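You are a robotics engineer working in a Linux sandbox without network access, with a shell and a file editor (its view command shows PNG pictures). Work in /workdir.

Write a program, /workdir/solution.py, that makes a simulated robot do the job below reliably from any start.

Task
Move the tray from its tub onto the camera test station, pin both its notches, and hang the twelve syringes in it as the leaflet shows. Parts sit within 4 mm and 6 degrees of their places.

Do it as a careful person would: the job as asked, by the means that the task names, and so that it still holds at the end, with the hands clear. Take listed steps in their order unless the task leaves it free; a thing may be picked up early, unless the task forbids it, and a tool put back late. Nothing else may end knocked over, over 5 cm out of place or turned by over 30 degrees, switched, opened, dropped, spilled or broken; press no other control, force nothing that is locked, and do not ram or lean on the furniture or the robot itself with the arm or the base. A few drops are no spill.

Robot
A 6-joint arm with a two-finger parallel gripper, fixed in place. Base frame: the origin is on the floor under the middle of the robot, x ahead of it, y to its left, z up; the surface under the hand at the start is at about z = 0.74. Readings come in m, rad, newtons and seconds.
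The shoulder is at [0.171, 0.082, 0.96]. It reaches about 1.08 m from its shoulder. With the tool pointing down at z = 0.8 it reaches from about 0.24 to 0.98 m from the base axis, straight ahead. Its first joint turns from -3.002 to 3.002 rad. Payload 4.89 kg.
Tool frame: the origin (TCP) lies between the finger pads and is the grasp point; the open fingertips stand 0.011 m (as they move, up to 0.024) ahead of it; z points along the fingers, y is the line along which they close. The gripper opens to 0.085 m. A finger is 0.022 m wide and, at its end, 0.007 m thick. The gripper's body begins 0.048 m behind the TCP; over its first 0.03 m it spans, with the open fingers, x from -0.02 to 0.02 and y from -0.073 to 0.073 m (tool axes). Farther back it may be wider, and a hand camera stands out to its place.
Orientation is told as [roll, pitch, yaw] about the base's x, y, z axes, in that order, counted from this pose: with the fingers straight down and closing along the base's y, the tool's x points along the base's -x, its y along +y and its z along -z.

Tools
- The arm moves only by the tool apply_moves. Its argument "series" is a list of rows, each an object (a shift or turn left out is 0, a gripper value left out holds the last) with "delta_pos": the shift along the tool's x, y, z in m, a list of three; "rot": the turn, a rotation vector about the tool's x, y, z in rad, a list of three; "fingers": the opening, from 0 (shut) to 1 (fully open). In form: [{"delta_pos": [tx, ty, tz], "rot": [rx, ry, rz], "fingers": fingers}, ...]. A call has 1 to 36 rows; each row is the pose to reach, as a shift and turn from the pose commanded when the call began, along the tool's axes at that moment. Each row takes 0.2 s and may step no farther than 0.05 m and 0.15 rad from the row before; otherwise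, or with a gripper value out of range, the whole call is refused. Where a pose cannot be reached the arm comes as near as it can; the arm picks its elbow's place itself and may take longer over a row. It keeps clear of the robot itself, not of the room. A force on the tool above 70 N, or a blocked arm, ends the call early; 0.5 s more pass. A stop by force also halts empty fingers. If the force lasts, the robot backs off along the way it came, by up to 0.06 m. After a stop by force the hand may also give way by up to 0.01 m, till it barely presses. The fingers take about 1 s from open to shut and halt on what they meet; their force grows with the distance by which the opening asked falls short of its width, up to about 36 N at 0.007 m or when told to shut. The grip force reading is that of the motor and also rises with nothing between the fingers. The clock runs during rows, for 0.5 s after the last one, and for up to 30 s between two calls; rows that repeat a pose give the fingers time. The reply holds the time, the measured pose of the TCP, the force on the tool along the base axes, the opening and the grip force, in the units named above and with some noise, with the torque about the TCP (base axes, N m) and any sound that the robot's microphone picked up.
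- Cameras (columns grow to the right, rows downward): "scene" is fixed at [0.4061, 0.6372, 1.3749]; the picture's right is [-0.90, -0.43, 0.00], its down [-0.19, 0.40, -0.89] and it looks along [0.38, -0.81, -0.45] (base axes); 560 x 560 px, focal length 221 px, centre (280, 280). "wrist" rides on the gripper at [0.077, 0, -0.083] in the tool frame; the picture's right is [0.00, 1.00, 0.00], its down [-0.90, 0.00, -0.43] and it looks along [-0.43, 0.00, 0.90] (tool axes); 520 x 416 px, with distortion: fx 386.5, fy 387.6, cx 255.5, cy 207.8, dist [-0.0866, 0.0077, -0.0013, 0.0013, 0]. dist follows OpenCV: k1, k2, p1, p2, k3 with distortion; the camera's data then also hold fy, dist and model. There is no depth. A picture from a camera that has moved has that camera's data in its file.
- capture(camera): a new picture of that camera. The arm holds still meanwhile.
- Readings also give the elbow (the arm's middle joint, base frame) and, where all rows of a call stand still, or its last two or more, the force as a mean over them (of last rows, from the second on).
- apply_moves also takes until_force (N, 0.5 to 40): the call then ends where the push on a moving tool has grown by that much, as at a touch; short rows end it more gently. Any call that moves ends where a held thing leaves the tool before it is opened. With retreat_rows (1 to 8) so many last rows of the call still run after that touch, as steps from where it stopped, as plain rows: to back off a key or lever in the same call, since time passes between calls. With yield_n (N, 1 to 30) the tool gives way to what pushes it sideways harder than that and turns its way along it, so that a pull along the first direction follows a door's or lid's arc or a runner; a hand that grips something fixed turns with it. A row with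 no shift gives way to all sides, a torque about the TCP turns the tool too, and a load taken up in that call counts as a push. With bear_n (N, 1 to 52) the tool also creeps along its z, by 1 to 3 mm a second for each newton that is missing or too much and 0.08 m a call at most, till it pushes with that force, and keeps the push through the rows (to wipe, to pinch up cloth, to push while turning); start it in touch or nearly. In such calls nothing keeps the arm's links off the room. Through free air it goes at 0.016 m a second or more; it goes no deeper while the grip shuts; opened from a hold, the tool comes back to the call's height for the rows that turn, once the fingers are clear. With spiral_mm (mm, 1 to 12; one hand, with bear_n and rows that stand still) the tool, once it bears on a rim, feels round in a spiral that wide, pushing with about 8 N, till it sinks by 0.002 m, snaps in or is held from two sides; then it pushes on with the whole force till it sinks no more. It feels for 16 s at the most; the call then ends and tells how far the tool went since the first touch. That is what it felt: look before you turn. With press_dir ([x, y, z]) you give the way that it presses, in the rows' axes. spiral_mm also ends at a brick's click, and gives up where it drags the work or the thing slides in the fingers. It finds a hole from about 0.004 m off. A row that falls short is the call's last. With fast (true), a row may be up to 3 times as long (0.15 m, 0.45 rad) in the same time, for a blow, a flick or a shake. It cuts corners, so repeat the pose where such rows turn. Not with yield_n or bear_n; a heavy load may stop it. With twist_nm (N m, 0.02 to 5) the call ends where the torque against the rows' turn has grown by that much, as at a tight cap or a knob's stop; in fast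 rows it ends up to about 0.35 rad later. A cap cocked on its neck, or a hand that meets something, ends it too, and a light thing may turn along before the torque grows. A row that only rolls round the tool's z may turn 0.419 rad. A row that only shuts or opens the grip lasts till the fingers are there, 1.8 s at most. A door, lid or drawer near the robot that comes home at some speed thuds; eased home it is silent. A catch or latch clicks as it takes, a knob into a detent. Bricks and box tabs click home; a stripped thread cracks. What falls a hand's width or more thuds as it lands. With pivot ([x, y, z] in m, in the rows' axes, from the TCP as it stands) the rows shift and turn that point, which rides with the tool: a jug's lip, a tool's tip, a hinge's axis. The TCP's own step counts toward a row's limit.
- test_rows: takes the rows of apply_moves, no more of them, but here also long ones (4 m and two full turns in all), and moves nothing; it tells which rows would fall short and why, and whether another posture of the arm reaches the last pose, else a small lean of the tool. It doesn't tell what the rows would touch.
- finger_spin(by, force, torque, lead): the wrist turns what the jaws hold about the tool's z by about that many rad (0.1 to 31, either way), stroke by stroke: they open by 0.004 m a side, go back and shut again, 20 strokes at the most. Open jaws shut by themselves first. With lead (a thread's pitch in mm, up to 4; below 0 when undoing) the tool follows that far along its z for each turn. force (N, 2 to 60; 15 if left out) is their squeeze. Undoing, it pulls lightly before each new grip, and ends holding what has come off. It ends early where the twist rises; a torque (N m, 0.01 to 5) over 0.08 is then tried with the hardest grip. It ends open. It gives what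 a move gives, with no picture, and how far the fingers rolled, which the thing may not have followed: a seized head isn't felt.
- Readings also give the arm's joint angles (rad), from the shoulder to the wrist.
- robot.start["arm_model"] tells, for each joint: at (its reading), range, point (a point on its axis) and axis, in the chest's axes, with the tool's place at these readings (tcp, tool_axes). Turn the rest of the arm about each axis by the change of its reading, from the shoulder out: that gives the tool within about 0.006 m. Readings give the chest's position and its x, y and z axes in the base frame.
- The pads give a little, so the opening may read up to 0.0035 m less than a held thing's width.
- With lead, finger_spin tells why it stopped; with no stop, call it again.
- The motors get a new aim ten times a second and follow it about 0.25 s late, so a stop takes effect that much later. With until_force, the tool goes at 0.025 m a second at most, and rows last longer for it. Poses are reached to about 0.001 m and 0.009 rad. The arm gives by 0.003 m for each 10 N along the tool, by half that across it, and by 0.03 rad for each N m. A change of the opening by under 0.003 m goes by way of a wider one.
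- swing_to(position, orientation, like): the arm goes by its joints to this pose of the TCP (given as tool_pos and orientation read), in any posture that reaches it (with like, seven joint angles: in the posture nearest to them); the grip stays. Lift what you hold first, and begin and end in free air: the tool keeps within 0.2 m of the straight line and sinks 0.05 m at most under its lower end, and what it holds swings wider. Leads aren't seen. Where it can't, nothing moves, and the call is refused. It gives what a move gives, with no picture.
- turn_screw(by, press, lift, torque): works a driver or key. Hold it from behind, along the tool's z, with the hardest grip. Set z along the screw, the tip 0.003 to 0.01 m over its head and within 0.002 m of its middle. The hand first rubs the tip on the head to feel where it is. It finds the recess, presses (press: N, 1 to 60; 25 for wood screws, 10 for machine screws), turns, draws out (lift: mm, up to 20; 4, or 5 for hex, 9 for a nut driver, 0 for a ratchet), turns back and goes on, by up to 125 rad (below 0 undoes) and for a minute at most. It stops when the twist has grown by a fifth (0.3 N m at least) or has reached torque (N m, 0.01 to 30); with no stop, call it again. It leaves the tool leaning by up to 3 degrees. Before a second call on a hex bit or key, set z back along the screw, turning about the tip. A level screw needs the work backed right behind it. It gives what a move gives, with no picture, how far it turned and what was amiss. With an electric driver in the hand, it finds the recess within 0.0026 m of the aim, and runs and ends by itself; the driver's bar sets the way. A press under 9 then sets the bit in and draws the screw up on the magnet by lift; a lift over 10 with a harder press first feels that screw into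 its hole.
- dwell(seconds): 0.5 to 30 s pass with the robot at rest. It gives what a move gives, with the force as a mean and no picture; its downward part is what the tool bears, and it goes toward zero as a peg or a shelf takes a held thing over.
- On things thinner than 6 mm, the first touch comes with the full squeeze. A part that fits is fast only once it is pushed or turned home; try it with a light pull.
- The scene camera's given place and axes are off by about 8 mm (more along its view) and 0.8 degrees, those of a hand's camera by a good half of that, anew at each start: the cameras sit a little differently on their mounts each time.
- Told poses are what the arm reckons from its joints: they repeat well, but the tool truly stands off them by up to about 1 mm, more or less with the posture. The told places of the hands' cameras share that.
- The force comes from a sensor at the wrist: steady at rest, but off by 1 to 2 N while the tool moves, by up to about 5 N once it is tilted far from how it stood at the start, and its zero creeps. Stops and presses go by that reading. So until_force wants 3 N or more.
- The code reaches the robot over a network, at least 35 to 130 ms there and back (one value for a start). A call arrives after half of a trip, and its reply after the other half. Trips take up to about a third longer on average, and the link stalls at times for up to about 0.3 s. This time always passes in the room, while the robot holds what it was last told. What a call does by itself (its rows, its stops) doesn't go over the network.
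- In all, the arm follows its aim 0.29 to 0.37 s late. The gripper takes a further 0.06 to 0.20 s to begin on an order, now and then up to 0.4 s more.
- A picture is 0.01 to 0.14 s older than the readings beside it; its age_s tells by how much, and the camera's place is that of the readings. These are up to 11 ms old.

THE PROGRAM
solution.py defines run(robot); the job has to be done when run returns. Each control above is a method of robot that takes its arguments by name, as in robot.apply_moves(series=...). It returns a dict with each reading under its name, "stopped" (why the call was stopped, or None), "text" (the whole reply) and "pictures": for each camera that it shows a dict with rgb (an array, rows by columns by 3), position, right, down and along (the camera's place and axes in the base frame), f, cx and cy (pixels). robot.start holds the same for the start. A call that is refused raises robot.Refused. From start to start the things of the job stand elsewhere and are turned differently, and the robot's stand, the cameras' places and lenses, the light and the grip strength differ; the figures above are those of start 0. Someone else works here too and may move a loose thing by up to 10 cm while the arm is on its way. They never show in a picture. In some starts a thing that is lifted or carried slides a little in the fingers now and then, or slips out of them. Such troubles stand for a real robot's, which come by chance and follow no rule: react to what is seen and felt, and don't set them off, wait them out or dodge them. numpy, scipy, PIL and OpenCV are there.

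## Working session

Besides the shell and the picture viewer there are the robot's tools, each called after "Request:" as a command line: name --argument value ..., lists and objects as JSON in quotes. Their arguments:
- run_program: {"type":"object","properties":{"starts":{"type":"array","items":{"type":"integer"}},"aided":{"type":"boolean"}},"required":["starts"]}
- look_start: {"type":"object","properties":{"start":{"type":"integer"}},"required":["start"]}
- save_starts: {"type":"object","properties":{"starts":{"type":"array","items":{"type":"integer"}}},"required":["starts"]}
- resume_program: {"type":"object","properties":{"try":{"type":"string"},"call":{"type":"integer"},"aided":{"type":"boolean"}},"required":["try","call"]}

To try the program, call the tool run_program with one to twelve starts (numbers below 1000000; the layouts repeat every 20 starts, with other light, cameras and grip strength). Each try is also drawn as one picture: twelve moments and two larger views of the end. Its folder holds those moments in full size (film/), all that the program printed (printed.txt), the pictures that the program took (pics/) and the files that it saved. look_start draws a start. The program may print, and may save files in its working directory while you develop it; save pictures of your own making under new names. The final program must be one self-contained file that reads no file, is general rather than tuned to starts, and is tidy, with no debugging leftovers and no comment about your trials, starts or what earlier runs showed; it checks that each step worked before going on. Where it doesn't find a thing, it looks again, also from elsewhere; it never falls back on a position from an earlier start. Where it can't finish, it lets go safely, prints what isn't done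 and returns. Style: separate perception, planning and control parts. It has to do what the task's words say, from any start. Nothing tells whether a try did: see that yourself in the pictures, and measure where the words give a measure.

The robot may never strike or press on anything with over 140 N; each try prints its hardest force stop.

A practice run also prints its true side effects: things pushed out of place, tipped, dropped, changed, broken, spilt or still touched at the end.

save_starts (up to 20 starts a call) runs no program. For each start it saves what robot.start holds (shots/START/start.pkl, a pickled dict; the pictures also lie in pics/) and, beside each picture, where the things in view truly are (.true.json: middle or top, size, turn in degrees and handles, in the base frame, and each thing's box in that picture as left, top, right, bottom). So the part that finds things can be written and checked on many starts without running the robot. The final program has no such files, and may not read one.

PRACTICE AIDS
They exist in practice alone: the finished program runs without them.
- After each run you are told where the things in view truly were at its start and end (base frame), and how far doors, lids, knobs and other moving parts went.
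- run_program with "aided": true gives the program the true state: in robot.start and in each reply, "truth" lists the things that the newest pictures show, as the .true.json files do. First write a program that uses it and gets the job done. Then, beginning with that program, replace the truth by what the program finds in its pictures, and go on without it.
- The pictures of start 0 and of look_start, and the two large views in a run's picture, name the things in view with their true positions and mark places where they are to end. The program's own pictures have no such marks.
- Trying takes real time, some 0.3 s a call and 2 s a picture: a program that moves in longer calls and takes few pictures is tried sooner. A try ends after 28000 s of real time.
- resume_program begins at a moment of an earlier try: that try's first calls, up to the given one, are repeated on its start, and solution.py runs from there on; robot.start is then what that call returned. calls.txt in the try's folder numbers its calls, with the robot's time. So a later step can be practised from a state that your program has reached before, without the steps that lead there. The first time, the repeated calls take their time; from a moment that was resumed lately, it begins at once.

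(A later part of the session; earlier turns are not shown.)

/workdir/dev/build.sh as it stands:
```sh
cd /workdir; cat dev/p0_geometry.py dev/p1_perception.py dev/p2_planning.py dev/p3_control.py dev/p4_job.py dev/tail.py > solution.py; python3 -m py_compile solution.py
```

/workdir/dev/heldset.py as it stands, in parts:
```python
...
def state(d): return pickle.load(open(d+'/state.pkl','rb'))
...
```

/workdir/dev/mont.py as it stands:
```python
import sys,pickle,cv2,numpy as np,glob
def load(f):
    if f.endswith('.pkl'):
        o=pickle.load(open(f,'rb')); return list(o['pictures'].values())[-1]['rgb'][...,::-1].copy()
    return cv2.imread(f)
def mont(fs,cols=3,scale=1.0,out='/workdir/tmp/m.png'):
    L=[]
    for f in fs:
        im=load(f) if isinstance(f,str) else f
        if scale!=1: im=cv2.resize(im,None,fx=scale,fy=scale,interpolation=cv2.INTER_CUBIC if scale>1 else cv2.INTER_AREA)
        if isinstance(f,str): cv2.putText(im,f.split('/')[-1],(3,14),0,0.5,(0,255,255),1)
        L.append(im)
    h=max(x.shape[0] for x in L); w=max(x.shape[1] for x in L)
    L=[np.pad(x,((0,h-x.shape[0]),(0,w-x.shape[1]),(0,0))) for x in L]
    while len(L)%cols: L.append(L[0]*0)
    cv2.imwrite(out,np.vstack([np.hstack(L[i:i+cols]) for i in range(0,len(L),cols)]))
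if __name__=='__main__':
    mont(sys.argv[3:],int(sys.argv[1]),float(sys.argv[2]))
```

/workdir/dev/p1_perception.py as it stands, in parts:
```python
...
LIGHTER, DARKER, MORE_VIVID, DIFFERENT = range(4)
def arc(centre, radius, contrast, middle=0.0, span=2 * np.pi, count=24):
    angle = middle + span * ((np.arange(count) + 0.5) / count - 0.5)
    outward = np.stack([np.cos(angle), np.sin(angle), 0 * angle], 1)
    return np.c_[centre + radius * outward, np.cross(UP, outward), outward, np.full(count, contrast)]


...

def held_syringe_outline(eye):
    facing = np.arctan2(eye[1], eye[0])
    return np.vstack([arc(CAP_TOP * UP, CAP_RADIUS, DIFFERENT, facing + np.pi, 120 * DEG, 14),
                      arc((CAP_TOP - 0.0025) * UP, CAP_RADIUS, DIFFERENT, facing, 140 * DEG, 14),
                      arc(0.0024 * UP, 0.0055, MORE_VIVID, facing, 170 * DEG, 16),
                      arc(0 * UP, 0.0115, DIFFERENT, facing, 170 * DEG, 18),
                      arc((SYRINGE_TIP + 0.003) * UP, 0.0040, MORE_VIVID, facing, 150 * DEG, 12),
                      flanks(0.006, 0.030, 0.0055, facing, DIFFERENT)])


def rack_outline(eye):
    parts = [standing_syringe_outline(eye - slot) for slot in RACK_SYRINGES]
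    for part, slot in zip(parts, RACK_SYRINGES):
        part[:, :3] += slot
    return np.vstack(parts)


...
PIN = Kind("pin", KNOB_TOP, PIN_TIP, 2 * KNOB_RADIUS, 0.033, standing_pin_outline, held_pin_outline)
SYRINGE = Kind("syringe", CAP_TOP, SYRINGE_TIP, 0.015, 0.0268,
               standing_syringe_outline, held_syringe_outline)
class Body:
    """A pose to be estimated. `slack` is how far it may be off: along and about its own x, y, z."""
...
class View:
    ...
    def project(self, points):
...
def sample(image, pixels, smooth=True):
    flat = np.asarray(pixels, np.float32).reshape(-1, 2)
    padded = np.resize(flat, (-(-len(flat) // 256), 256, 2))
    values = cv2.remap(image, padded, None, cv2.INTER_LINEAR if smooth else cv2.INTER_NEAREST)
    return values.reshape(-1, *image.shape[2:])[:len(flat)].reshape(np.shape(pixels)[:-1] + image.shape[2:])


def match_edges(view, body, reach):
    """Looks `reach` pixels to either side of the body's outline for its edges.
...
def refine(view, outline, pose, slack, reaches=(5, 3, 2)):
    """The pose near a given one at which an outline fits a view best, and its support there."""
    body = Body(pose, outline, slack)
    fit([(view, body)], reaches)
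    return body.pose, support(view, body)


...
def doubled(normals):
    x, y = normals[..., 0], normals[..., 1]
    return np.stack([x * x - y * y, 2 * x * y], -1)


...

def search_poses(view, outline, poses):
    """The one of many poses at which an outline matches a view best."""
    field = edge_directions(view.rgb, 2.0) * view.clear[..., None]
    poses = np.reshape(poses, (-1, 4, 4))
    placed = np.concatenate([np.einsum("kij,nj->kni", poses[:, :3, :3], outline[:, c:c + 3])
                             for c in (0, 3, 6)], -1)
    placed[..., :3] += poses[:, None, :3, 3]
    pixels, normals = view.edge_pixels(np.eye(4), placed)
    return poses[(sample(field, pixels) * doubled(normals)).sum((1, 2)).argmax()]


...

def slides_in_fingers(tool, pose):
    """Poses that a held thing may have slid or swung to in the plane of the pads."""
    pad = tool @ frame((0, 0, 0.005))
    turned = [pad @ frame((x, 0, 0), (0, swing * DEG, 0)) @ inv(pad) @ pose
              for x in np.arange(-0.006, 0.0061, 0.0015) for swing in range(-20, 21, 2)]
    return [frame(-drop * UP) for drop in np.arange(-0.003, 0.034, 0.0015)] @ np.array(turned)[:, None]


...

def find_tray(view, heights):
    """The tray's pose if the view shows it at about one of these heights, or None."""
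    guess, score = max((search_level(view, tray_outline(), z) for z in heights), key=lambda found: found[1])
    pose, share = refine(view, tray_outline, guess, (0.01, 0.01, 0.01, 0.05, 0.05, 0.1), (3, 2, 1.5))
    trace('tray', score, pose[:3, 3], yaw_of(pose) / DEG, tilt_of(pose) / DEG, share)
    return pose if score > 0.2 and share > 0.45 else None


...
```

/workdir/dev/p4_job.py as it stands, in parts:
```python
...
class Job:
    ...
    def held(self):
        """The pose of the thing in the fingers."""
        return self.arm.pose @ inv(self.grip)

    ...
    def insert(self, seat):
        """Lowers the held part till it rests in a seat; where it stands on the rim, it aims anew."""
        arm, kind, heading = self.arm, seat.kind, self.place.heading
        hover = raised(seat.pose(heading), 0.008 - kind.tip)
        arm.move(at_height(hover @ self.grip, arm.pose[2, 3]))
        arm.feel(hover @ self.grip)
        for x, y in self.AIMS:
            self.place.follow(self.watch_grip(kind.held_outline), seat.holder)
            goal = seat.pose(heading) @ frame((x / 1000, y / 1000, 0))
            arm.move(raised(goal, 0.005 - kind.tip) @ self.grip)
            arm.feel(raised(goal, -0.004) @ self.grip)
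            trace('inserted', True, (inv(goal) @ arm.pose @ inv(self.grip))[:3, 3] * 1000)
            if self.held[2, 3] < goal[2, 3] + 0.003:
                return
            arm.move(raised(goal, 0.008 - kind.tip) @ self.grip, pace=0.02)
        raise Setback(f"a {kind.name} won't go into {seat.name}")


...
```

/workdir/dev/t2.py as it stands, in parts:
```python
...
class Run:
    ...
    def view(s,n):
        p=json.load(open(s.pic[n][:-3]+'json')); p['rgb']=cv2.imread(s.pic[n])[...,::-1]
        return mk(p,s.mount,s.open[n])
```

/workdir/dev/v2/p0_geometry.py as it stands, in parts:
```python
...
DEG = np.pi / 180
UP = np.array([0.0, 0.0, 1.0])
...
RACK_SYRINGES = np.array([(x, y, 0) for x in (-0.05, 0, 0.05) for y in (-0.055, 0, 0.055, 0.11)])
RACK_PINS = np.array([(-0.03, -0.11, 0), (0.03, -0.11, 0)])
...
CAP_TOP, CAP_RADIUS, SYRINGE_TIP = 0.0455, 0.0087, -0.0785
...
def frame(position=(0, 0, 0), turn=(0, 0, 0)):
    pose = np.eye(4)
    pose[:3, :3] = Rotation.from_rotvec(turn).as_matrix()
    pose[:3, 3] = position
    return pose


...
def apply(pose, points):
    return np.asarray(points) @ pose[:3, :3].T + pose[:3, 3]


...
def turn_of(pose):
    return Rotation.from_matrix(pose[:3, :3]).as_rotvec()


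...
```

```bash
cd /workdir && python3 - <<'E'
import re
def sub(f,a,b):
    s=open(f).read(); assert a in s,(f,a); open(f,'w').write(s.replace(a,b))
f='dev/p1_perception.py'; s=open(f).read()
a=s.index('def held_syringe_outline'); b=s.index('def rack_outline')
s=s[:a]+'''def held_syringe_outline(eye):
    facing = np.arctan2(eye[1], eye[0])
    return np.vstack([arc(0.0448 * UP, CAP_RADIUS, MORE_VIVID, facing + np.pi, 170 * DEG, 16),
                      arc(0.0456 * UP, 0.0086, DIFFERENT, facing, 100 * DEG, 8),
                      arc(0.0428 * UP, 0.0089, DIFFERENT, facing, 170 * DEG, 16),
                      arc(0.0015 * UP, 0.0052, MORE_VIVID, facing, 170 * DEG, 16),
                      arc(-0.0002 * UP, 0.0115, DIFFERENT, facing, 110 * DEG, 14),
                      arc(-0.0775 * UP, 0.0037, MORE_VIVID, facing, 150 * DEG, 14)])


'''+s[b:]
a=s.index('def slides_in_fingers'); b=s.index('def find_tray')
s=s[:a]+'''def slides_in_fingers(tool, pose, sideways):
    """Poses that a held thing may have slid down to; with `sideways`, also shifted and swung between the pads."""
    pad = tool @ frame((0, 0, 0.005))
    moves = itertools.product(np.arange(-0.006, 0.0061, 0.0015), range(-20, 21, 2)) if sideways else [(0, 0)]
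    turned = [pad @ frame((x, 0, 0), (0, swing * DEG, 0)) @ inv(pad) @ pose for x, swing in moves]
    return [frame(-drop * UP) for drop in np.arange(-0.004, 0.034, 0.001)] @ np.array(turned)[:, None]


def held_pose(view, outline, expected):
    """The pose of the thing in the fingers, which may have slid, or None if it doesn't show."""
    shape = outline(apply(inv(expected), view.pose[:3, 3]))
    best, best_share = None, 0.45
    for sideways, slack in ((False, (0.0004, 0.001, 0.001, 0.004, 0.003, 0.003)),
                            (True, (0.002, 0.001, 0.002, 0.02, 0.03, 0.02))):
        guess = search_poses(view, shape[::1 + len(shape) // 200], slides_in_fingers(view.tool, expected, sideways))
        pose, share = refine(view, outline, guess, slack, (4, 3, 2))
        if share > best_share:
            best, best_share = pose, share
        if share > 0.75:
            break
    if best is not None: trace('held', (inv(expected) @ best)[:3, 3] * 1000, turn_of(inv(expected) @ best) / DEG, best_share, best[:3, 3], sideways)
    return best


'''+s[b:]
open(f,'w').write(s)
E
cat > tmp/a.py <<'E'
exec(open('/workdir/dev/heldset.py').read())
D=pickle.load(open('/workdir/tmp/held.pkl','rb')); RS={}
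T=[]
def trace(*a): T.append(a)
rows={'PIN':[],'SYRINGE':[]}
for x in D:
    R=RS.setdefault(x['d'],Run(x['d'])); g=x['g']; kind=PIN if x['kind']=='PIN' else SYRINGE; out=[]
    for n in x['views']:
        v=R.view(n); p=held_pose(v,kind.held_outline,v.tool@inv(g))
        if p is None: out.append([np.nan]*7); continue
        g=inv(p)@v.tool; rel=x['g']@inv(g)
        out.append(np.r_[rel[:3,3]*1000,turn_of(rel)[:2]/DEG,T[-1][3],T[-1][5]])
    out=np.array(out); e=out[2].copy(); e[2]+=x['slide']*1000; rows[x['kind']].append(e)
    if x['slide']>0.002 or np.isnan(out).any() or out[:,6].any() or abs(e[0])>1.1 or abs(e[2])>1.5: print(x['d'][-7:],x['name'],round(x['slide']*1000,1),'\n',np.round(out,2))
for k,r in rows.items(): print(k,np.nanmean(r,0),np.nanstd(r,0),np.nanmin(r,0),np.nanmax(r,0),sep='\n')
E
python3 tmp/a.py
```

```text
start40 SYRINGE row 1, nest 5 green 0.1 
 [[-0.46 -0.34 -0.07 -0.26  0.15  0.7   1.  ]
 [-0.59 -0.34  0.1  -0.29  0.12  0.9   0.  ]
 [-0.61 -0.29  0.11 -0.23  0.19  0.87  0.  ]]
start40 SYRINGE row 2, nest 2 green 0.1 
 [[-0.79 -0.42 -0.74  0.    0.21  0.71  1.  ]
 [-1.06 -0.41 -0.3   0.    0.13  0.85  0.  ]
 [-1.28 -0.39 -0.07  0.04  0.2   0.88  0.  ]]
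start40 SYRINGE row 3, nest 3 green -0.0 
 [[-0.4   0.24 -0.24 -0.08  0.09  0.68  1.  ]
 [-0.49  0.28 -0.06 -0.07  0.02  0.9   0.  ]
 [-0.56  0.27 -0.07 -0.1   0.14  0.85  0.  ]]
start40 SYRINGE row 4, nest 4 green -0.5 
 [[-0.43  0.41  0.32 -0.01  0.13  0.64  1.  ]
 [-0.54  0.51  0.57  0.03 -0.01  0.9   0.  ]
 [-0.79  0.48  0.78  0.02  0.1   0.76  0.  ]]
start40 SYRINGE row 4, nest 6 blue -0.3 
 [[-0.78 -0.09  0.18 -0.11  0.12  0.83  0.  ]
 [-0.94 -0.    0.46 -0.1  -0.01  0.92  0.  ]
 [-1.17 -0.03  0.67 -0.13  0.11  0.89  0.  ]]
start30 SYRINGE row 1, nest 5 green 0.3 
 [[ 0.05 -0.16 -0.18  0.12 -0.04  0.75  1.  ]
 [ 0.09 -0.16 -0.19  0.06 -0.04  0.88  0.  ]
 [ 0.08 -0.11 -0.2   0.08  0.01  0.86  0.  ]]
start30 SYRINGE row 2, nest 2 green -0.5 
 [[ 0.19  0.15  0.65  0.17 -0.14  0.73  1.  ]
 [ 0.23  0.11  0.65  0.18 -0.17  0.88  0.  ]
 [ 0.16  0.16  0.62  0.19 -0.06  0.79  0.  ]]
start30 SYRINGE row 3, nest 3 green -0.1 
 [[-0.17 -0.26  0.12  0.15 -0.02  0.72  1.  ]
 [-0.18 -0.27  0.19  0.14 -0.09  0.93  0.  ]
 [-0.21 -0.29  0.04  0.16  0.09  0.84  0.  ]]
start31 SYRINGE row 1, nest 3 blue 3.2 
 [[ 0.96  0.32 -3.32 -0.09 -0.29  0.9   0.  ]
 [ 1.48  0.22 -3.8  -0.16 -0.5   0.87  0.  ]
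 [ 1.59  0.13 -3.82 -0.24 -0.6   0.94  0.  ]]
start31 SYRINGE row 1, nest 5 green 0.6 
 [[ 0.22  0.14 -0.29 -0.04 -0.08  0.7   1.  ]
 [ 0.32  0.16 -0.25 -0.08 -0.26  0.69  1.  ]
 [ 0.35  0.14 -0.35 -0.12 -0.26  0.69  1.  ]]
start31 SYRINGE row 2, nest 2 green 3.3 
 [[ 0.23 -0.34 -3.04  0.08 -0.17  0.77  0.  ]
 [ 0.33 -0.35 -3.06  0.09 -0.31  0.84  0.  ]
 [ 0.29 -0.36 -3.14  0.1  -0.14  0.82  0.  ]]
start31 SYRINGE row 2, nest 6 blue 0.3 
 [[ 0.74  0.37 -0.46 -0.27  0.04  0.89  0.  ]
 [ 1.19  0.35 -0.91 -0.3  -0.1   0.87  0.  ]
 [ 1.34  0.29 -1.16 -0.28 -0.    0.88  0.  ]]
start31 SYRINGE row 3, nest 1 blue 0.3 
 [[ 0.65 -0.02 -0.52 -0.05  0.08  0.89  0.  ]
 [ 1.08  0.06 -0.91 -0.01 -0.04  0.82  0.  ]
 [ 1.2   0.   -1.12 -0.04  0.07  0.92  0.  ]]
start31 SYRINGE row 3, nest 3 green 0.3 
 [[ 0.24  0.79  0.09  0.14 -0.04  0.71  1.  ]
 [ 0.53  0.78 -0.21  0.14 -0.14  0.88  0.  ]
 [ 0.43  0.75 -0.21  0.08  0.04  0.73  1.  ]]
start31 SYRINGE row 4, nest 4 green 0.2 
 [[ 0.26  0.16  0.1  -0.01  0.    0.72  1.  ]
 [ 0.52  0.1  -0.14 -0.05 -0.14  0.77  0.  ]
 [ 0.28  0.1   0.11 -0.09  0.    0.83  0.  ]]
start31 SYRINGE row 4, nest 6 blue 0.6 
 [[ 0.72 -0.26 -0.45  0.06  0.06  0.9   0.  ]
 [ 1.21 -0.28 -0.93  0.06 -0.1   0.89  0.  ]
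 [ 1.19 -0.29 -0.88  0.07 -0.01  0.86  0.  ]]
start32 SYRINGE row 1, nest 3 blue 2.4 
 [[ 0.2  -0.61 -1.82 -0.05 -0.06  0.95  0.  ]
 [ 0.22 -0.65 -1.8  -0.09 -0.1   0.87  0.  ]
 [ 0.18 -0.63 -1.78 -0.08 -0.09  0.94  0.  ]]
start33 SYRINGE row 2, nest 4 red 3.2 
 [[ 0.06  0.24 -2.34  0.04 -0.15  0.95  0.  ]
 [ 0.12  0.23 -2.37  0.03 -0.22  0.95  0.  ]
 [ 0.07  0.21 -2.31 -0.03 -0.21  0.95  0.  ]
 [-0.1   0.21 -2.27  0.   -0.04  0.95  0.  ]
 [-0.46  0.29 -4.64 -0.01  6.44  0.67  1.  ]
 [-1.44  0.22 -2.38  0.01  2.03  0.94  1.  ]]
start33 SYRINGE row 3, nest 5 red 3.4 
 [[ 0.17  0.24 -2.82  0.18 -0.36  0.96  0.  ]
 [ 0.19  0.25 -2.76  0.18 -0.52  0.94  0.  ]
 [ 0.1   0.25 -2.75  0.16 -0.42  0.91  0.  ]]
start35 SYRINGE row 1, nest 5 green 0.3 
 [[-0.02  0.37 -0.34  0.13 -0.18  0.67  1.  ]
 [-0.04  0.36 -0.24  0.19 -0.3   0.72  1.  ]
 [-0.22  0.35 -0.09  0.19 -0.23  0.82  0.  ]]
start35 SYRINGE row 2, nest 2 green 0.2 
 [[ 0.02  0.13 -0.09  0.43 -0.13  0.72  1.  ]
 [-0.01  0.15 -0.03  0.51 -0.22  0.75  1.  ]
 [-0.15  0.16 -0.    0.53 -0.05  0.79  0.  ]]
start35 SYRINGE row 2, nest 6 blue 0.3 
 [[-0.03 -0.23 -0.3   0.02 -0.07  0.77  0.  ]
 [-0.75 -0.22  0.86  0.01 -0.72  0.73  1.  ]
 [-0.76 -0.14  0.74  0.02 -0.52  0.88  0.  ]]
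start35 SYRINGE row 4, nest 4 green -0.3 
 [[-0.13  0.69  0.03  0.25 -0.07  0.69  1.  ]
 [-0.24  0.7   0.22  0.26 -0.17  0.77  0.  ]
 [-0.44  0.72  0.37  0.3   0.02  0.79  0.  ]]
start37 SYRINGE row 1, nest 5 green 0.1 
 [[ 0.66 -0.4  -0.3  -0.06 -0.02  0.73  1.  ]
 [ 0.42 -0.38  0.18 -0.08 -0.17  0.9   0.  ]
 [ 0.28 -0.39  0.34 -0.08 -0.19  0.88  0.  ]]
start37 SYRINGE row 2, nest 2 green 0.6 
 [[ 0.38 -0.5  -0.03 -0.03 -0.11  0.74  1.  ]
 [ 0.43 -0.53 -0.01 -0.04 -0.19  0.86  0.  ]
 [ 0.33 -0.51  0.07 -0.02 -0.14  0.89  0.  ]]
start37 SYRINGE row 3, nest 3 green 0.5 
 [[ 0.36 -0.11 -0.24  0.15 -0.09  0.74  1.  ]
 [ 0.3  -0.14  0.02  0.16 -0.26  0.9   0.  ]
 [ 0.22 -0.15  0.07  0.15 -0.2   0.88  0.  ]]
start38 SYRINGE row 1, nest 1 red 0.1 
 [[-0.8   0.24  0.02 -0.04 -0.08  0.95  0.  ]
 [-0.97  0.23  0.28 -0.09 -0.19  0.98  0.  ]
 [-1.13  0.22  0.51 -0.09 -0.23  0.98  0.  ]]
start42 SYRINGE row 3, nest 3 green 0.6 
 [[-0.08  0.13 -0.36 -0.23  0.01  0.73  1.  ]
 [-0.01  0.07 -0.33 -0.34 -0.1   0.92  0.  ]
 [-0.05  0.1  -0.38 -0.34  0.01  0.92  0.  ]]
start43 SYRINGE row 1, nest 5 green 0.3 
 [[-0.01  0.4  -0.22 -0.31 -0.02  0.71  1.  ]
 [ 0.12  0.43 -0.32 -0.37 -0.13  0.92  0.  ]
 [-0.01  0.47 -0.09 -0.38 -0.16  0.82  0.  ]]
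start43 SYRINGE row 2, nest 2 green 0.5 
 [[ 0.19 -0.02 -0.03 -0.16 -0.06  0.72  1.  ]
 [ 0.46 -0.07 -0.36 -0.28 -0.09  0.81  0.  ]
 [ 0.41 -0.03 -0.36 -0.21  0.03  0.84  0.  ]]
start43 SYRINGE row 3, nest 1 blue 3.0 
 [[ 0.26 -0.02 -2.76  0.1   0.09  0.94  0.  ]
 [ 0.32 -0.04 -2.73  0.03  0.    0.92  0.  ]
 [ 0.28 -0.03 -2.76  0.07  0.11  0.94  0.  ]
 [ 0.14 -0.01 -2.69  0.05  0.3   0.92  0.  ]
 [-0.46 -0.05 -2.44  0.02  0.66  0.81  0.  ]
 [-0.4  -0.19 -5.39 -0.29  7.67  0.67  1.  ]
 [-1.86 -0.25 -2.65 -0.24  3.27  0.93  1.  ]
 [-2.26 -0.26 -2.39 -0.27  3.47  0.93  0.  ]
 [-2.63 -0.23 -2.18 -0.26  3.78  0.85  0.  ]
 [-3.23 -0.25 -1.91 -0.26  4.2   0.92  0.  ]]
start43 SYRINGE row 3, nest 3 green 0.3 
 [[-0.02  0.08  0.04 -0.08 -0.02  0.76  1.  ]
 [ 0.09  0.07 -0.03 -0.06 -0.1   0.86  0.  ]
 [ 0.13  0.1  -0.16 -0.1  -0.01  0.83  0.  ]]
start43 SYRINGE row 4, nest 4 green 3.1 
 [[ 0.27  0.23 -0.27 -0.08 -0.05  0.77  0.  ]
 [ 0.31  0.26 -0.21 -0.07 -0.17  0.78  0.  ]
 [ 0.31  0.24 -0.4  -0.06  0.    0.84  0.  ]]
PIN
[ 0.2487  0.0286  0.714  -0.0193  0.0084  0.918   0.    ]
[0.2936 0.3881 0.2318 0.1679 0.0619 0.03   0.    ]
[-0.3804 -0.7149  0.3729 -0.3597 -0.1106  0.8636  0.    ]
[0.6918 0.7686 1.3504 0.351  0.1437 0.9773 0.    ]
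SYRINGE
[-0.07    0.1693  0.288  -0.0145  0.0027  0.9012  0.0119]
[0.4792 0.3363 0.437  0.2123 0.1361 0.0479 0.1085]
[-1.2814 -1.0561 -0.8514 -0.5858 -0.6028  0.6867  0.    ]
[1.5854 1.0149 2.6765 0.5262 0.2387 0.9851 1.    ]
```

```bash
cd /workdir && python3 - <<'E'
def sub(f,a,b):
    s=open(f).read(); assert a in s,(f,a); open(f,'w').write(s.replace(a,b))
f='dev/p1_perception.py'
sub(f,'''def search_poses(view, outline, poses):
    """The one of many poses at which an outline matches a view best."""''','''def search_poses(view, outline, poses, count):
    """The few of many poses at which an outline matches a view best."""''')
sub(f,'''    return poses[(sample(field, pixels) * doubled(normals)).sum((1, 2)).argmax()]''','''    return poses[np.argsort((sample(field, pixels) * doubled(normals)).sum((1, 2)))[-count:]]''')
s=open(f).read()
a=s.index('def held_pose'); b=s.index('def find_tray')
s=s[:a]+'''def held_pose(view, outline, expected):
    """The pose of the thing in the fingers, which may have slid, or None if it doesn't show."""
    shape = outline(apply(inv(expected), view.pose[:3, 3]))
    best, to_beat = None, 0.45
    for sideways, count, slack in ((False, 2, (0.0004, 0.001, 0.001, 0.004, 0.003, 0.003)),
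                                   (True, 20, (0.002, 0.001, 0.002, 0.02, 0.03, 0.02))):
        slides = slides_in_fingers(view.tool, expected, sideways)
        guesses = search_poses(view, shape[::1 + len(shape) // 200], slides, count)
        pose, share = max((refine(view, outline, guess, slack) for guess in guesses), key=lambda fitted: fitted[1])
        if share > to_beat:
            best, to_beat = pose, share + 0.1
        if share > 0.8:
            break
    if best is not None: trace('held', (inv(expected) @ best)[:3, 3] * 1000, turn_of(inv(expected) @ best) / DEG, to_beat - 0.1, best[:3, 3], sideways and best is pose)
    return best


'''+s[b:]
open(f,'w').write(s)
E
sed -i 's/or abs(e\[0\])>1.1 or abs(e\[2\])>1.5/or abs(e[0])>1.4 or abs(e[2])>1.5/' tmp/a.py; cp tmp/a.py dev/theld.py; time python3 tmp/a.py
```

```text
start31 SYRINGE row 1, nest 3 blue 3.2 
 [[ 1.14  0.31 -3.54 -0.1  -0.3   0.9   0.  ]
 [ 1.48  0.23 -3.79 -0.16 -0.52  0.89  0.  ]
 [ 1.56  0.15 -3.79 -0.23 -0.62  0.98  0.  ]]
start31 SYRINGE row 2, nest 2 green 3.3 
 [[ 0.15 -0.33 -2.91  0.1  -0.19  0.77  0.  ]
 [ 0.23 -0.35 -2.88  0.1  -0.36  0.86  0.  ]
 [ 0.21 -0.35 -3.01  0.08 -0.18  0.81  0.  ]]
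start32 SYRINGE row 1, nest 3 blue 2.4 
 [[ 0.14 -0.61 -1.76 -0.05 -0.08  0.95  0.  ]
 [ 0.16 -0.64 -1.72 -0.07 -0.13  0.88  0.  ]
 [ 0.14 -0.63 -1.72 -0.08 -0.12  0.94  0.  ]]
start33 SYRINGE row 2, nest 4 red 3.2 
 [[ 0.08  0.26 -2.36  0.05 -0.14  0.96  0.  ]
 [ 0.09  0.22 -2.34  0.03 -0.22  0.95  0.  ]
 [ 0.09  0.21 -2.36 -0.03 -0.19  0.95  0.  ]
 [-0.08  0.22 -2.31  0.   -0.02  0.96  0.  ]
 [-1.55  0.21 -2.34 -0.01  2.16  0.94  1.  ]
 [-1.43  0.22 -2.41  0.    2.06  0.95  0.  ]]
start33 SYRINGE row 3, nest 5 red 3.4 
 [[ 0.14  0.25 -2.78  0.18 -0.38  0.96  0.  ]
 [ 0.17  0.25 -2.72  0.18 -0.53  0.94  0.  ]
 [ 0.11  0.26 -2.75  0.16 -0.43  0.93  0.  ]]
start43 SYRINGE row 3, nest 1 blue 3.0 
 [[ 0.25 -0.03 -2.75  0.09  0.1   0.95  0.  ]
 [ 0.29 -0.04 -2.69  0.06 -0.    0.92  0.  ]
 [ 0.25 -0.01 -2.72  0.08  0.12  0.94  0.  ]
 [ 0.14 -0.02 -2.68  0.04  0.3   0.93  0.  ]
 [-0.43 -0.04 -2.48  0.03  0.68  0.81  0.  ]
 [-1.82 -0.23 -2.7  -0.14  3.18  0.9   1.  ]
 [-1.94 -0.24 -2.54 -0.25  3.22  0.93  0.  ]
 [-2.33 -0.24 -2.28 -0.24  3.41  0.92  0.  ]
 [-2.71 -0.24 -2.06 -0.26  3.68  0.86  0.  ]
 [-3.25 -0.23 -1.82 -0.23  4.07  0.83  0.  ]]
start43 SYRINGE row 4, nest 4 green 3.1 
 [[ 0.19  0.23 -0.18 -0.08 -0.08  0.77  0.  ]
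 [ 0.22  0.26 -0.12 -0.05 -0.21  0.81  0.  ]
 [ 0.28  0.24 -0.36 -0.07 -0.02  0.86  0.  ]]
PIN
[ 0.2814  0.0267  0.659  -0.0189  0.0274  0.9192  0.    ]
[0.2947 0.3886 0.2365 0.1656 0.0599 0.0279 0.    ]
[-0.3589 -0.7202  0.2375 -0.3444 -0.1081  0.8636  0.    ]
[0.7408 0.7574 1.2681 0.3534 0.1412 0.9773 0.    ]
SYRINGE
[-0.106   0.1714  0.3396 -0.0144 -0.0129  0.9043  0.    ]
[0.4753 0.337  0.4296 0.2119 0.1286 0.048  0.    ]
[-1.314  -1.0612 -0.8832 -0.5765 -0.6177  0.6867  0.    ]
[1.5647 1.034  2.7179 0.5166 0.2312 0.9851 0.    ]
real	1m10.525s
user	1m8.348s
sys	0m2.455s
```

```bash
cd /workdir && sed -i 's/if self.held\[2, 3\] < goal\[2, 3\] + 0.003:/if self.held[2, 3] < goal[2, 3] + 0.005:/' dev/p4_job.py && cat > tmp/a.py <<'E'
__name__='x'; exec(open('/workdir/dev/t2.py').read())
s=pickle.load(open('/workdir/shots/0/start.pkl','rb')); m=s['arm_model']
for k in m: print(k, np.round(np.array(m[k],float),3).tolist())
L=[]
for f,c in (('runs/011_start40/film/00_0s.png',None),('runs/011_start40/film/02_58s.png',None),('runs/011_start40/film/08_315s.png',None)):
    im=cv2.imread('/workdir/'+f); print(im.shape)
    L.append(im)
L=[cv2.resize(L[0][140:280,350:490],None,fx=4,fy=4,interpolation=cv2.INTER_CUBIC),cv2.resize(L[1][250:390,110:250],None,fx=4,fy=4,interpolation=cv2.INTER_CUBIC),cv2.resize(L[2][170:310,220:360],None,fx=4,fy=4,interpolation=cv2.INTER_CUBIC)]
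mont(L,3)
# rack holes
S=pickle.load(open('/workdir/runs/013_start30/state.pkl','rb')); R=Run('/workdir/runs/013_start30'); n=sorted(R.pic)[-2]; v=R.view(n)
for name,slots in (('syr',RACK_SYRINGES),('pin',RACK_PINS)):
    for r in (0.005,0.0055,0.006,0.0065,0.007,0.0075,0.008,0.0085):
        o=lambda eye: np.vstack([arc(s,r,DIFFERENT) for s in slots]); p,sh=refine(v,o,S['rack'],(0.002,0.002,0.0005,0,0,0.005)); b=Body(p,o); pts,px,nr,_=match_edges(v,b,2)
        print(name,r,round(sh,2),np.median(((px-v.project(apply(p,pts)))*nr).sum(1)).round(2),(inv(S['rack'])@p)[:3,3]*1000)
for x,y in ((0.075,0.14),(-0.075,0.14),(0.075,-0.14),(-0.075,-0.14)): print(v.project(apply(S['rack'],(x,y,0))))
cv2.imwrite('/workdir/tmp/b.png',cv2.imread(R.pic[n]))
print((inv(S['station'])@S['rack'])[:3,3])
E
python3 tmp/a.py; python3 dev/mont.py 2 1 tmp/m.png tmp/b.png
```

```text
at [-0.931, -0.045, 0.0, 1.733, 1.686, 1.572, -0.934]
range [[-2.967, 2.967], [-1.658, 1.955], [0.0, 0.0], [0.035, 2.862], [-1.152, 4.765], [-2.967, 2.967], [-3.054, 3.054]]
point [[0.06, 0.0, 0.0], [0.171, 0.082, 0.0], [0.171, 0.082, 0.0], [0.054, 0.02, 0.425], [0.286, -0.293, 0.379], [0.388, -0.217, 0.379], [0.448, -0.297, 0.279]]
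axis [[0.0, 0.0, 1.0], [0.802, 0.597, 0.0], [0.0, 0.0, 0.0], [0.802, 0.597, 0.0], [-0.802, -0.597, 0.0], [-0.597, 0.802, 0.001], [-0.002, 0.0, -1.0]]
slides [0.0, 0.0, 0.0, 0.0, 0.0, 0.0, 0.0]
tcp [0.448, -0.297, 0.137]
tool_axes [[-1.0, -0.002, 0.002], [-0.002, 1.0, 0.0], [-0.002, 0.0, -1.0]]
(400, 640, 3)
(400, 640, 3)
(400, 640, 3)
syr 0.005 0.43 0.33 [0.3998 3.1387 0.0569]
syr 0.0055 0.25 1.08 [0.4316 1.3644 0.043 ]
syr 0.006 0.24 1.93 [-0.1049 -0.0019 -0.0902]
syr 0.0065 0.22 1.45 [-0.1976 -0.0444 -0.1648]
syr 0.007 0.41 0.94 [-0.246   0.1011 -0.2519]
syr 0.0075 0.78 0.45 [-0.2344  0.1847 -0.4017]
syr 0.008 0.77 -0.03 [-0.1804  0.1138 -0.3668]
syr 0.0085 0.78 -0.49 [-0.2001  0.0587 -0.23  ]
pin 0.005 0.62 -0.82 [-0.1243  1.7238 -0.084 ]
pin 0.0055 0.38 -1.11 [-0.1689  1.4069 -0.053 ]
pin 0.006 0.83 -0.41 [-0.0683  0.2353 -0.032 ]
pin 0.0065 0.6 -0.94 [-0.0512  0.2165 -0.0289]
pin 0.007 0.04 -1.45 [-0.0916  0.2391 -0.0183]
pin 0.0075 0.04 -1.96 [-0.0963  0.1872 -0.0172]
pin 0.008 0.0 -1.86 [ 0.6638 -0.2441 -0.0033]
pin 0.0085 0.0 -2.25 [-0.1752 -0.0618 -0.0007]
[178.0712 344.2424]
[331.345  343.6907]
[173.055   50.5376]
[333.9565  49.788 ]
[0.27   0.0003 0.0075]
```

View /workdir/tmp/m.png

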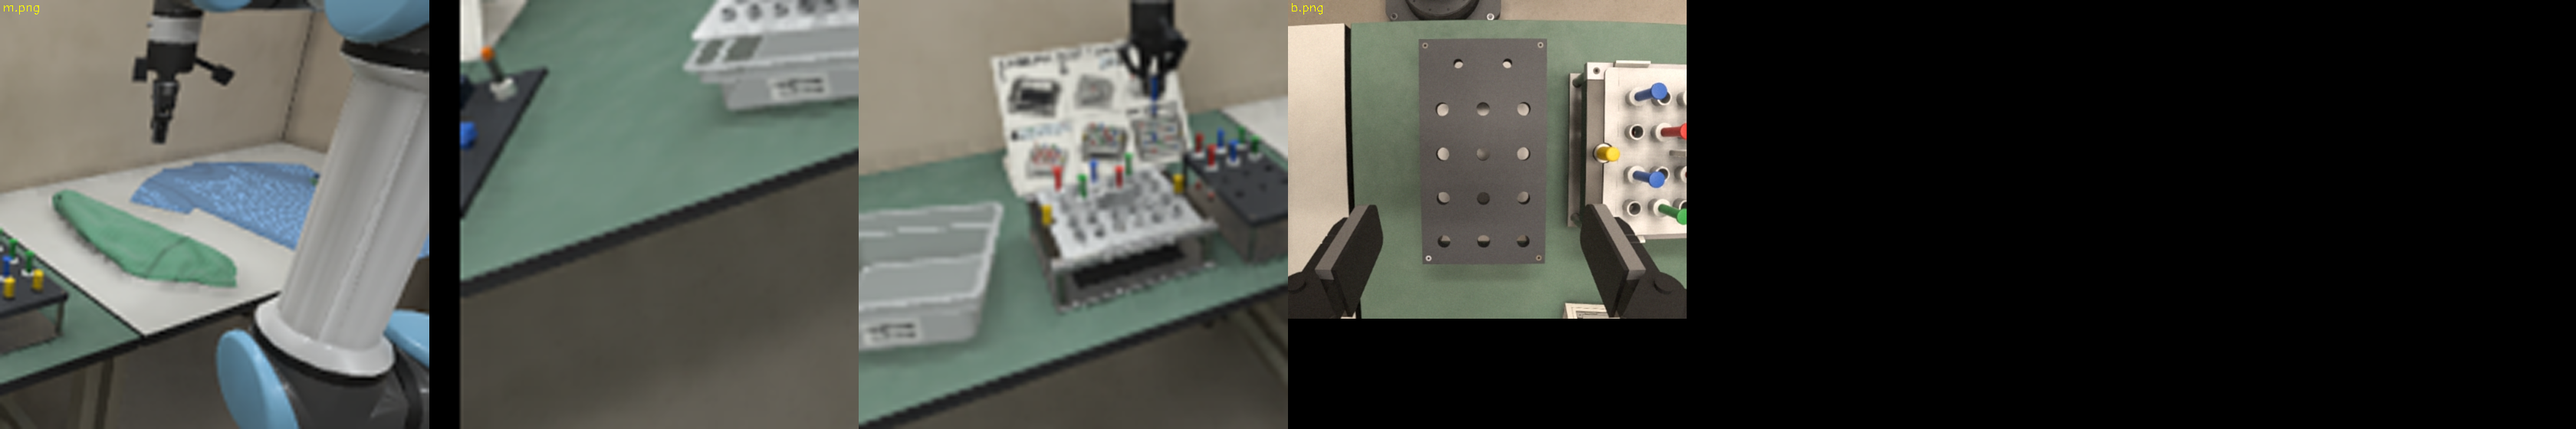

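```bash
cd /workdir && python3 - <<'E'
import json,glob
seen=set()
for f in sorted(glob.glob('shots/*/**/*.true.json',recursive=True)):
    t=json.load(open(f)); t=t if isinstance(t,list) else t.get('things',t)
    for x in t:
        if x['name'] not in seen: seen.add(x['name']); print({k:v for k,v in x.items() if k in('name','centre','size','yaw','tilt')})
E
```

```text
{'name': 'wide-bore test tray', 'centre': [1.042, 0.114, 0.826], 'size': [0.24, 0.212, 0.04], 'yaw': -151.0, 'tilt': 0}
{'name': 'locating pin', 'centre': [0.548, -0.216, 0.841], 'size': [0.023, 0.023, 0.058], 'yaw': 45.0, 'tilt': 0}
{'name': 'red test syringe', 'centre': [0.718, -0.357, 0.815], 'size': [0.023, 0.023, 0.124], 'yaw': 45.0, 'tilt': 0}
{'name': 'blue test syringe', 'centre': [0.682, -0.392, 0.815], 'size': [0.023, 0.023, 0.124], 'yaw': 45.0, 'tilt': 0}
{'name': 'green test syringe', 'centre': [0.647, -0.428, 0.815], 'size': [0.023, 0.023, 0.124], 'yaw': 45.0, 'tilt': 0}
{'name': 'green clean-room t-shirt', 'centre': [0.255, -0.686, 0.76]}
{'name': 'test tray tub', 'centre': [0.652, 0.209, 0.788], 'size': [0.27, 0.242, 0.097], 'yaw': -101.0, 'tilt': 0}
```

```bash
cd /workdir; wc -l dev/p*.py dev/tail.py solution.py; cat dev/p0_geometry.py
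```

```text
   107 dev/p0_geometry.py
   462 dev/p1_perception.py
   122 dev/p2_planning.py
    77 dev/p3_control.py
   360 dev/p4_job.py
   328 dev/p4_v1.py
    40 dev/tail.py
  1163 solution.py
  2659 total
"""Load the camera test station: the tray, its two locating pins, then the twelve syringes.

The file has five parts: geometry, perception, planning, control, and the job that uses them.
Lengths are in metres, angles in radians, and a pose is a 4x4 matrix.
"""
import itertools
from collections import Counter, namedtuple
from contextlib import suppress

import cv2
import numpy as np
from numpy.linalg import inv, norm
from scipy.ndimage import gaussian_filter1d, maximum_filter
from scipy.spatial.transform import Rotation

# ======================================================================================
# Geometry
# ======================================================================================
# The frames of rack, station and tray have x to the right and y away, seen from the front.
# The frame of a pin or syringe lies on its axis, under the collar or flange that it rests on.

DEG = np.pi / 180
UP = np.array([0.0, 0.0, 1.0])

BENCH_HEIGHT = 0.74                                       # roughly; the rack tells it exactly
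RACK_TOP, STATION_TOP, TUB_LEDGE = 0.0915, 0.084, 0.065   # over the bench
RACK_SYRINGES = np.array([(x, y, 0) for x in (-0.05, 0, 0.05) for y in (-0.055, 0, 0.055, 0.11)])
RACK_PINS = np.array([(-0.03, -0.11, 0), (0.03, -0.11, 0)])
PIN_HOLES = np.array([(-0.121, 0, 0), (0.121, 0, 0)])
NEST_TOP, FIN_WIDTH = 0.0195, 0.008                       # the height is over the tray's underside
NESTS = np.array([(0.034 * (column - 2.5), y, NEST_TOP)
                  for y in (0.068, 0.026, -0.026, -0.068) for column in range(6)])
CAP_TOP, CAP_RADIUS, SYRINGE_TIP = 0.0455, 0.0087, -0.0785
KNOB_TOP, KNOB_RADIUS, PIN_TIP = 0.0385, 0.0083, -0.0195

FULL_OPENING = 0.085
CAMERA_PLACE = np.array([0.077, 0.0, -0.083])             # in the tool frame
CAMERA_SLANT = 25.3 * DEG
COLOURS = ("red", "green", "blue", "yellow")


class Setback(Exception):
    """A step did not work; the message says how that showed."""


def frame(position=(0, 0, 0), turn=(0, 0, 0)):
    pose = np.eye(4)
    pose[:3, :3] = Rotation.from_rotvec(turn).as_matrix()
    pose[:3, 3] = position
    return pose


def level(position, yaw):
    return frame(position, (0, 0, yaw))


def apply(pose, points):
    return np.asarray(points) @ pose[:3, :3].T + pose[:3, 3]


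def shifted(pose, shift):
    return frame(shift) @ pose


def raised(pose, height):
    return shifted(pose, height * UP)


def at_height(pose, z):
    return raised(pose, z - pose[2, 3])


def turn_of(pose):
    return Rotation.from_matrix(pose[:3, :3]).as_rotvec()


def yaw_of(pose):
    return np.arctan2(pose[1, 0], pose[0, 0])


def tilt_of(pose):
    return np.arccos(np.clip(pose[2, 2], -1, 1))


def distance(a, b):
    return norm(a[:3, 3] - b[:3, 3])


def unit(vectors):
    return vectors / np.maximum(norm(vectors, axis=-1, keepdims=True), 1e-12)


def nearest_half_turn(pose, yaw):
    """A pose, or the same turned half round, whichever lies nearer to a yaw."""
    return pose if np.cos(yaw_of(pose) - yaw) >= 0 else pose @ level((0, 0, 0), np.pi)


def tool_pose(position, heading, lean=0.0):
    """Fingers down and leaning towards `heading`; the camera is on the side away from it."""
    return level(position, heading) @ frame(turn=(0, np.pi - lean, 0))


def fingertip_reach(opening):
    """How far the fingertips stand ahead of the TCP."""
    return 0.023 - 0.012 * (opening / FULL_OPENING) ** 2
```

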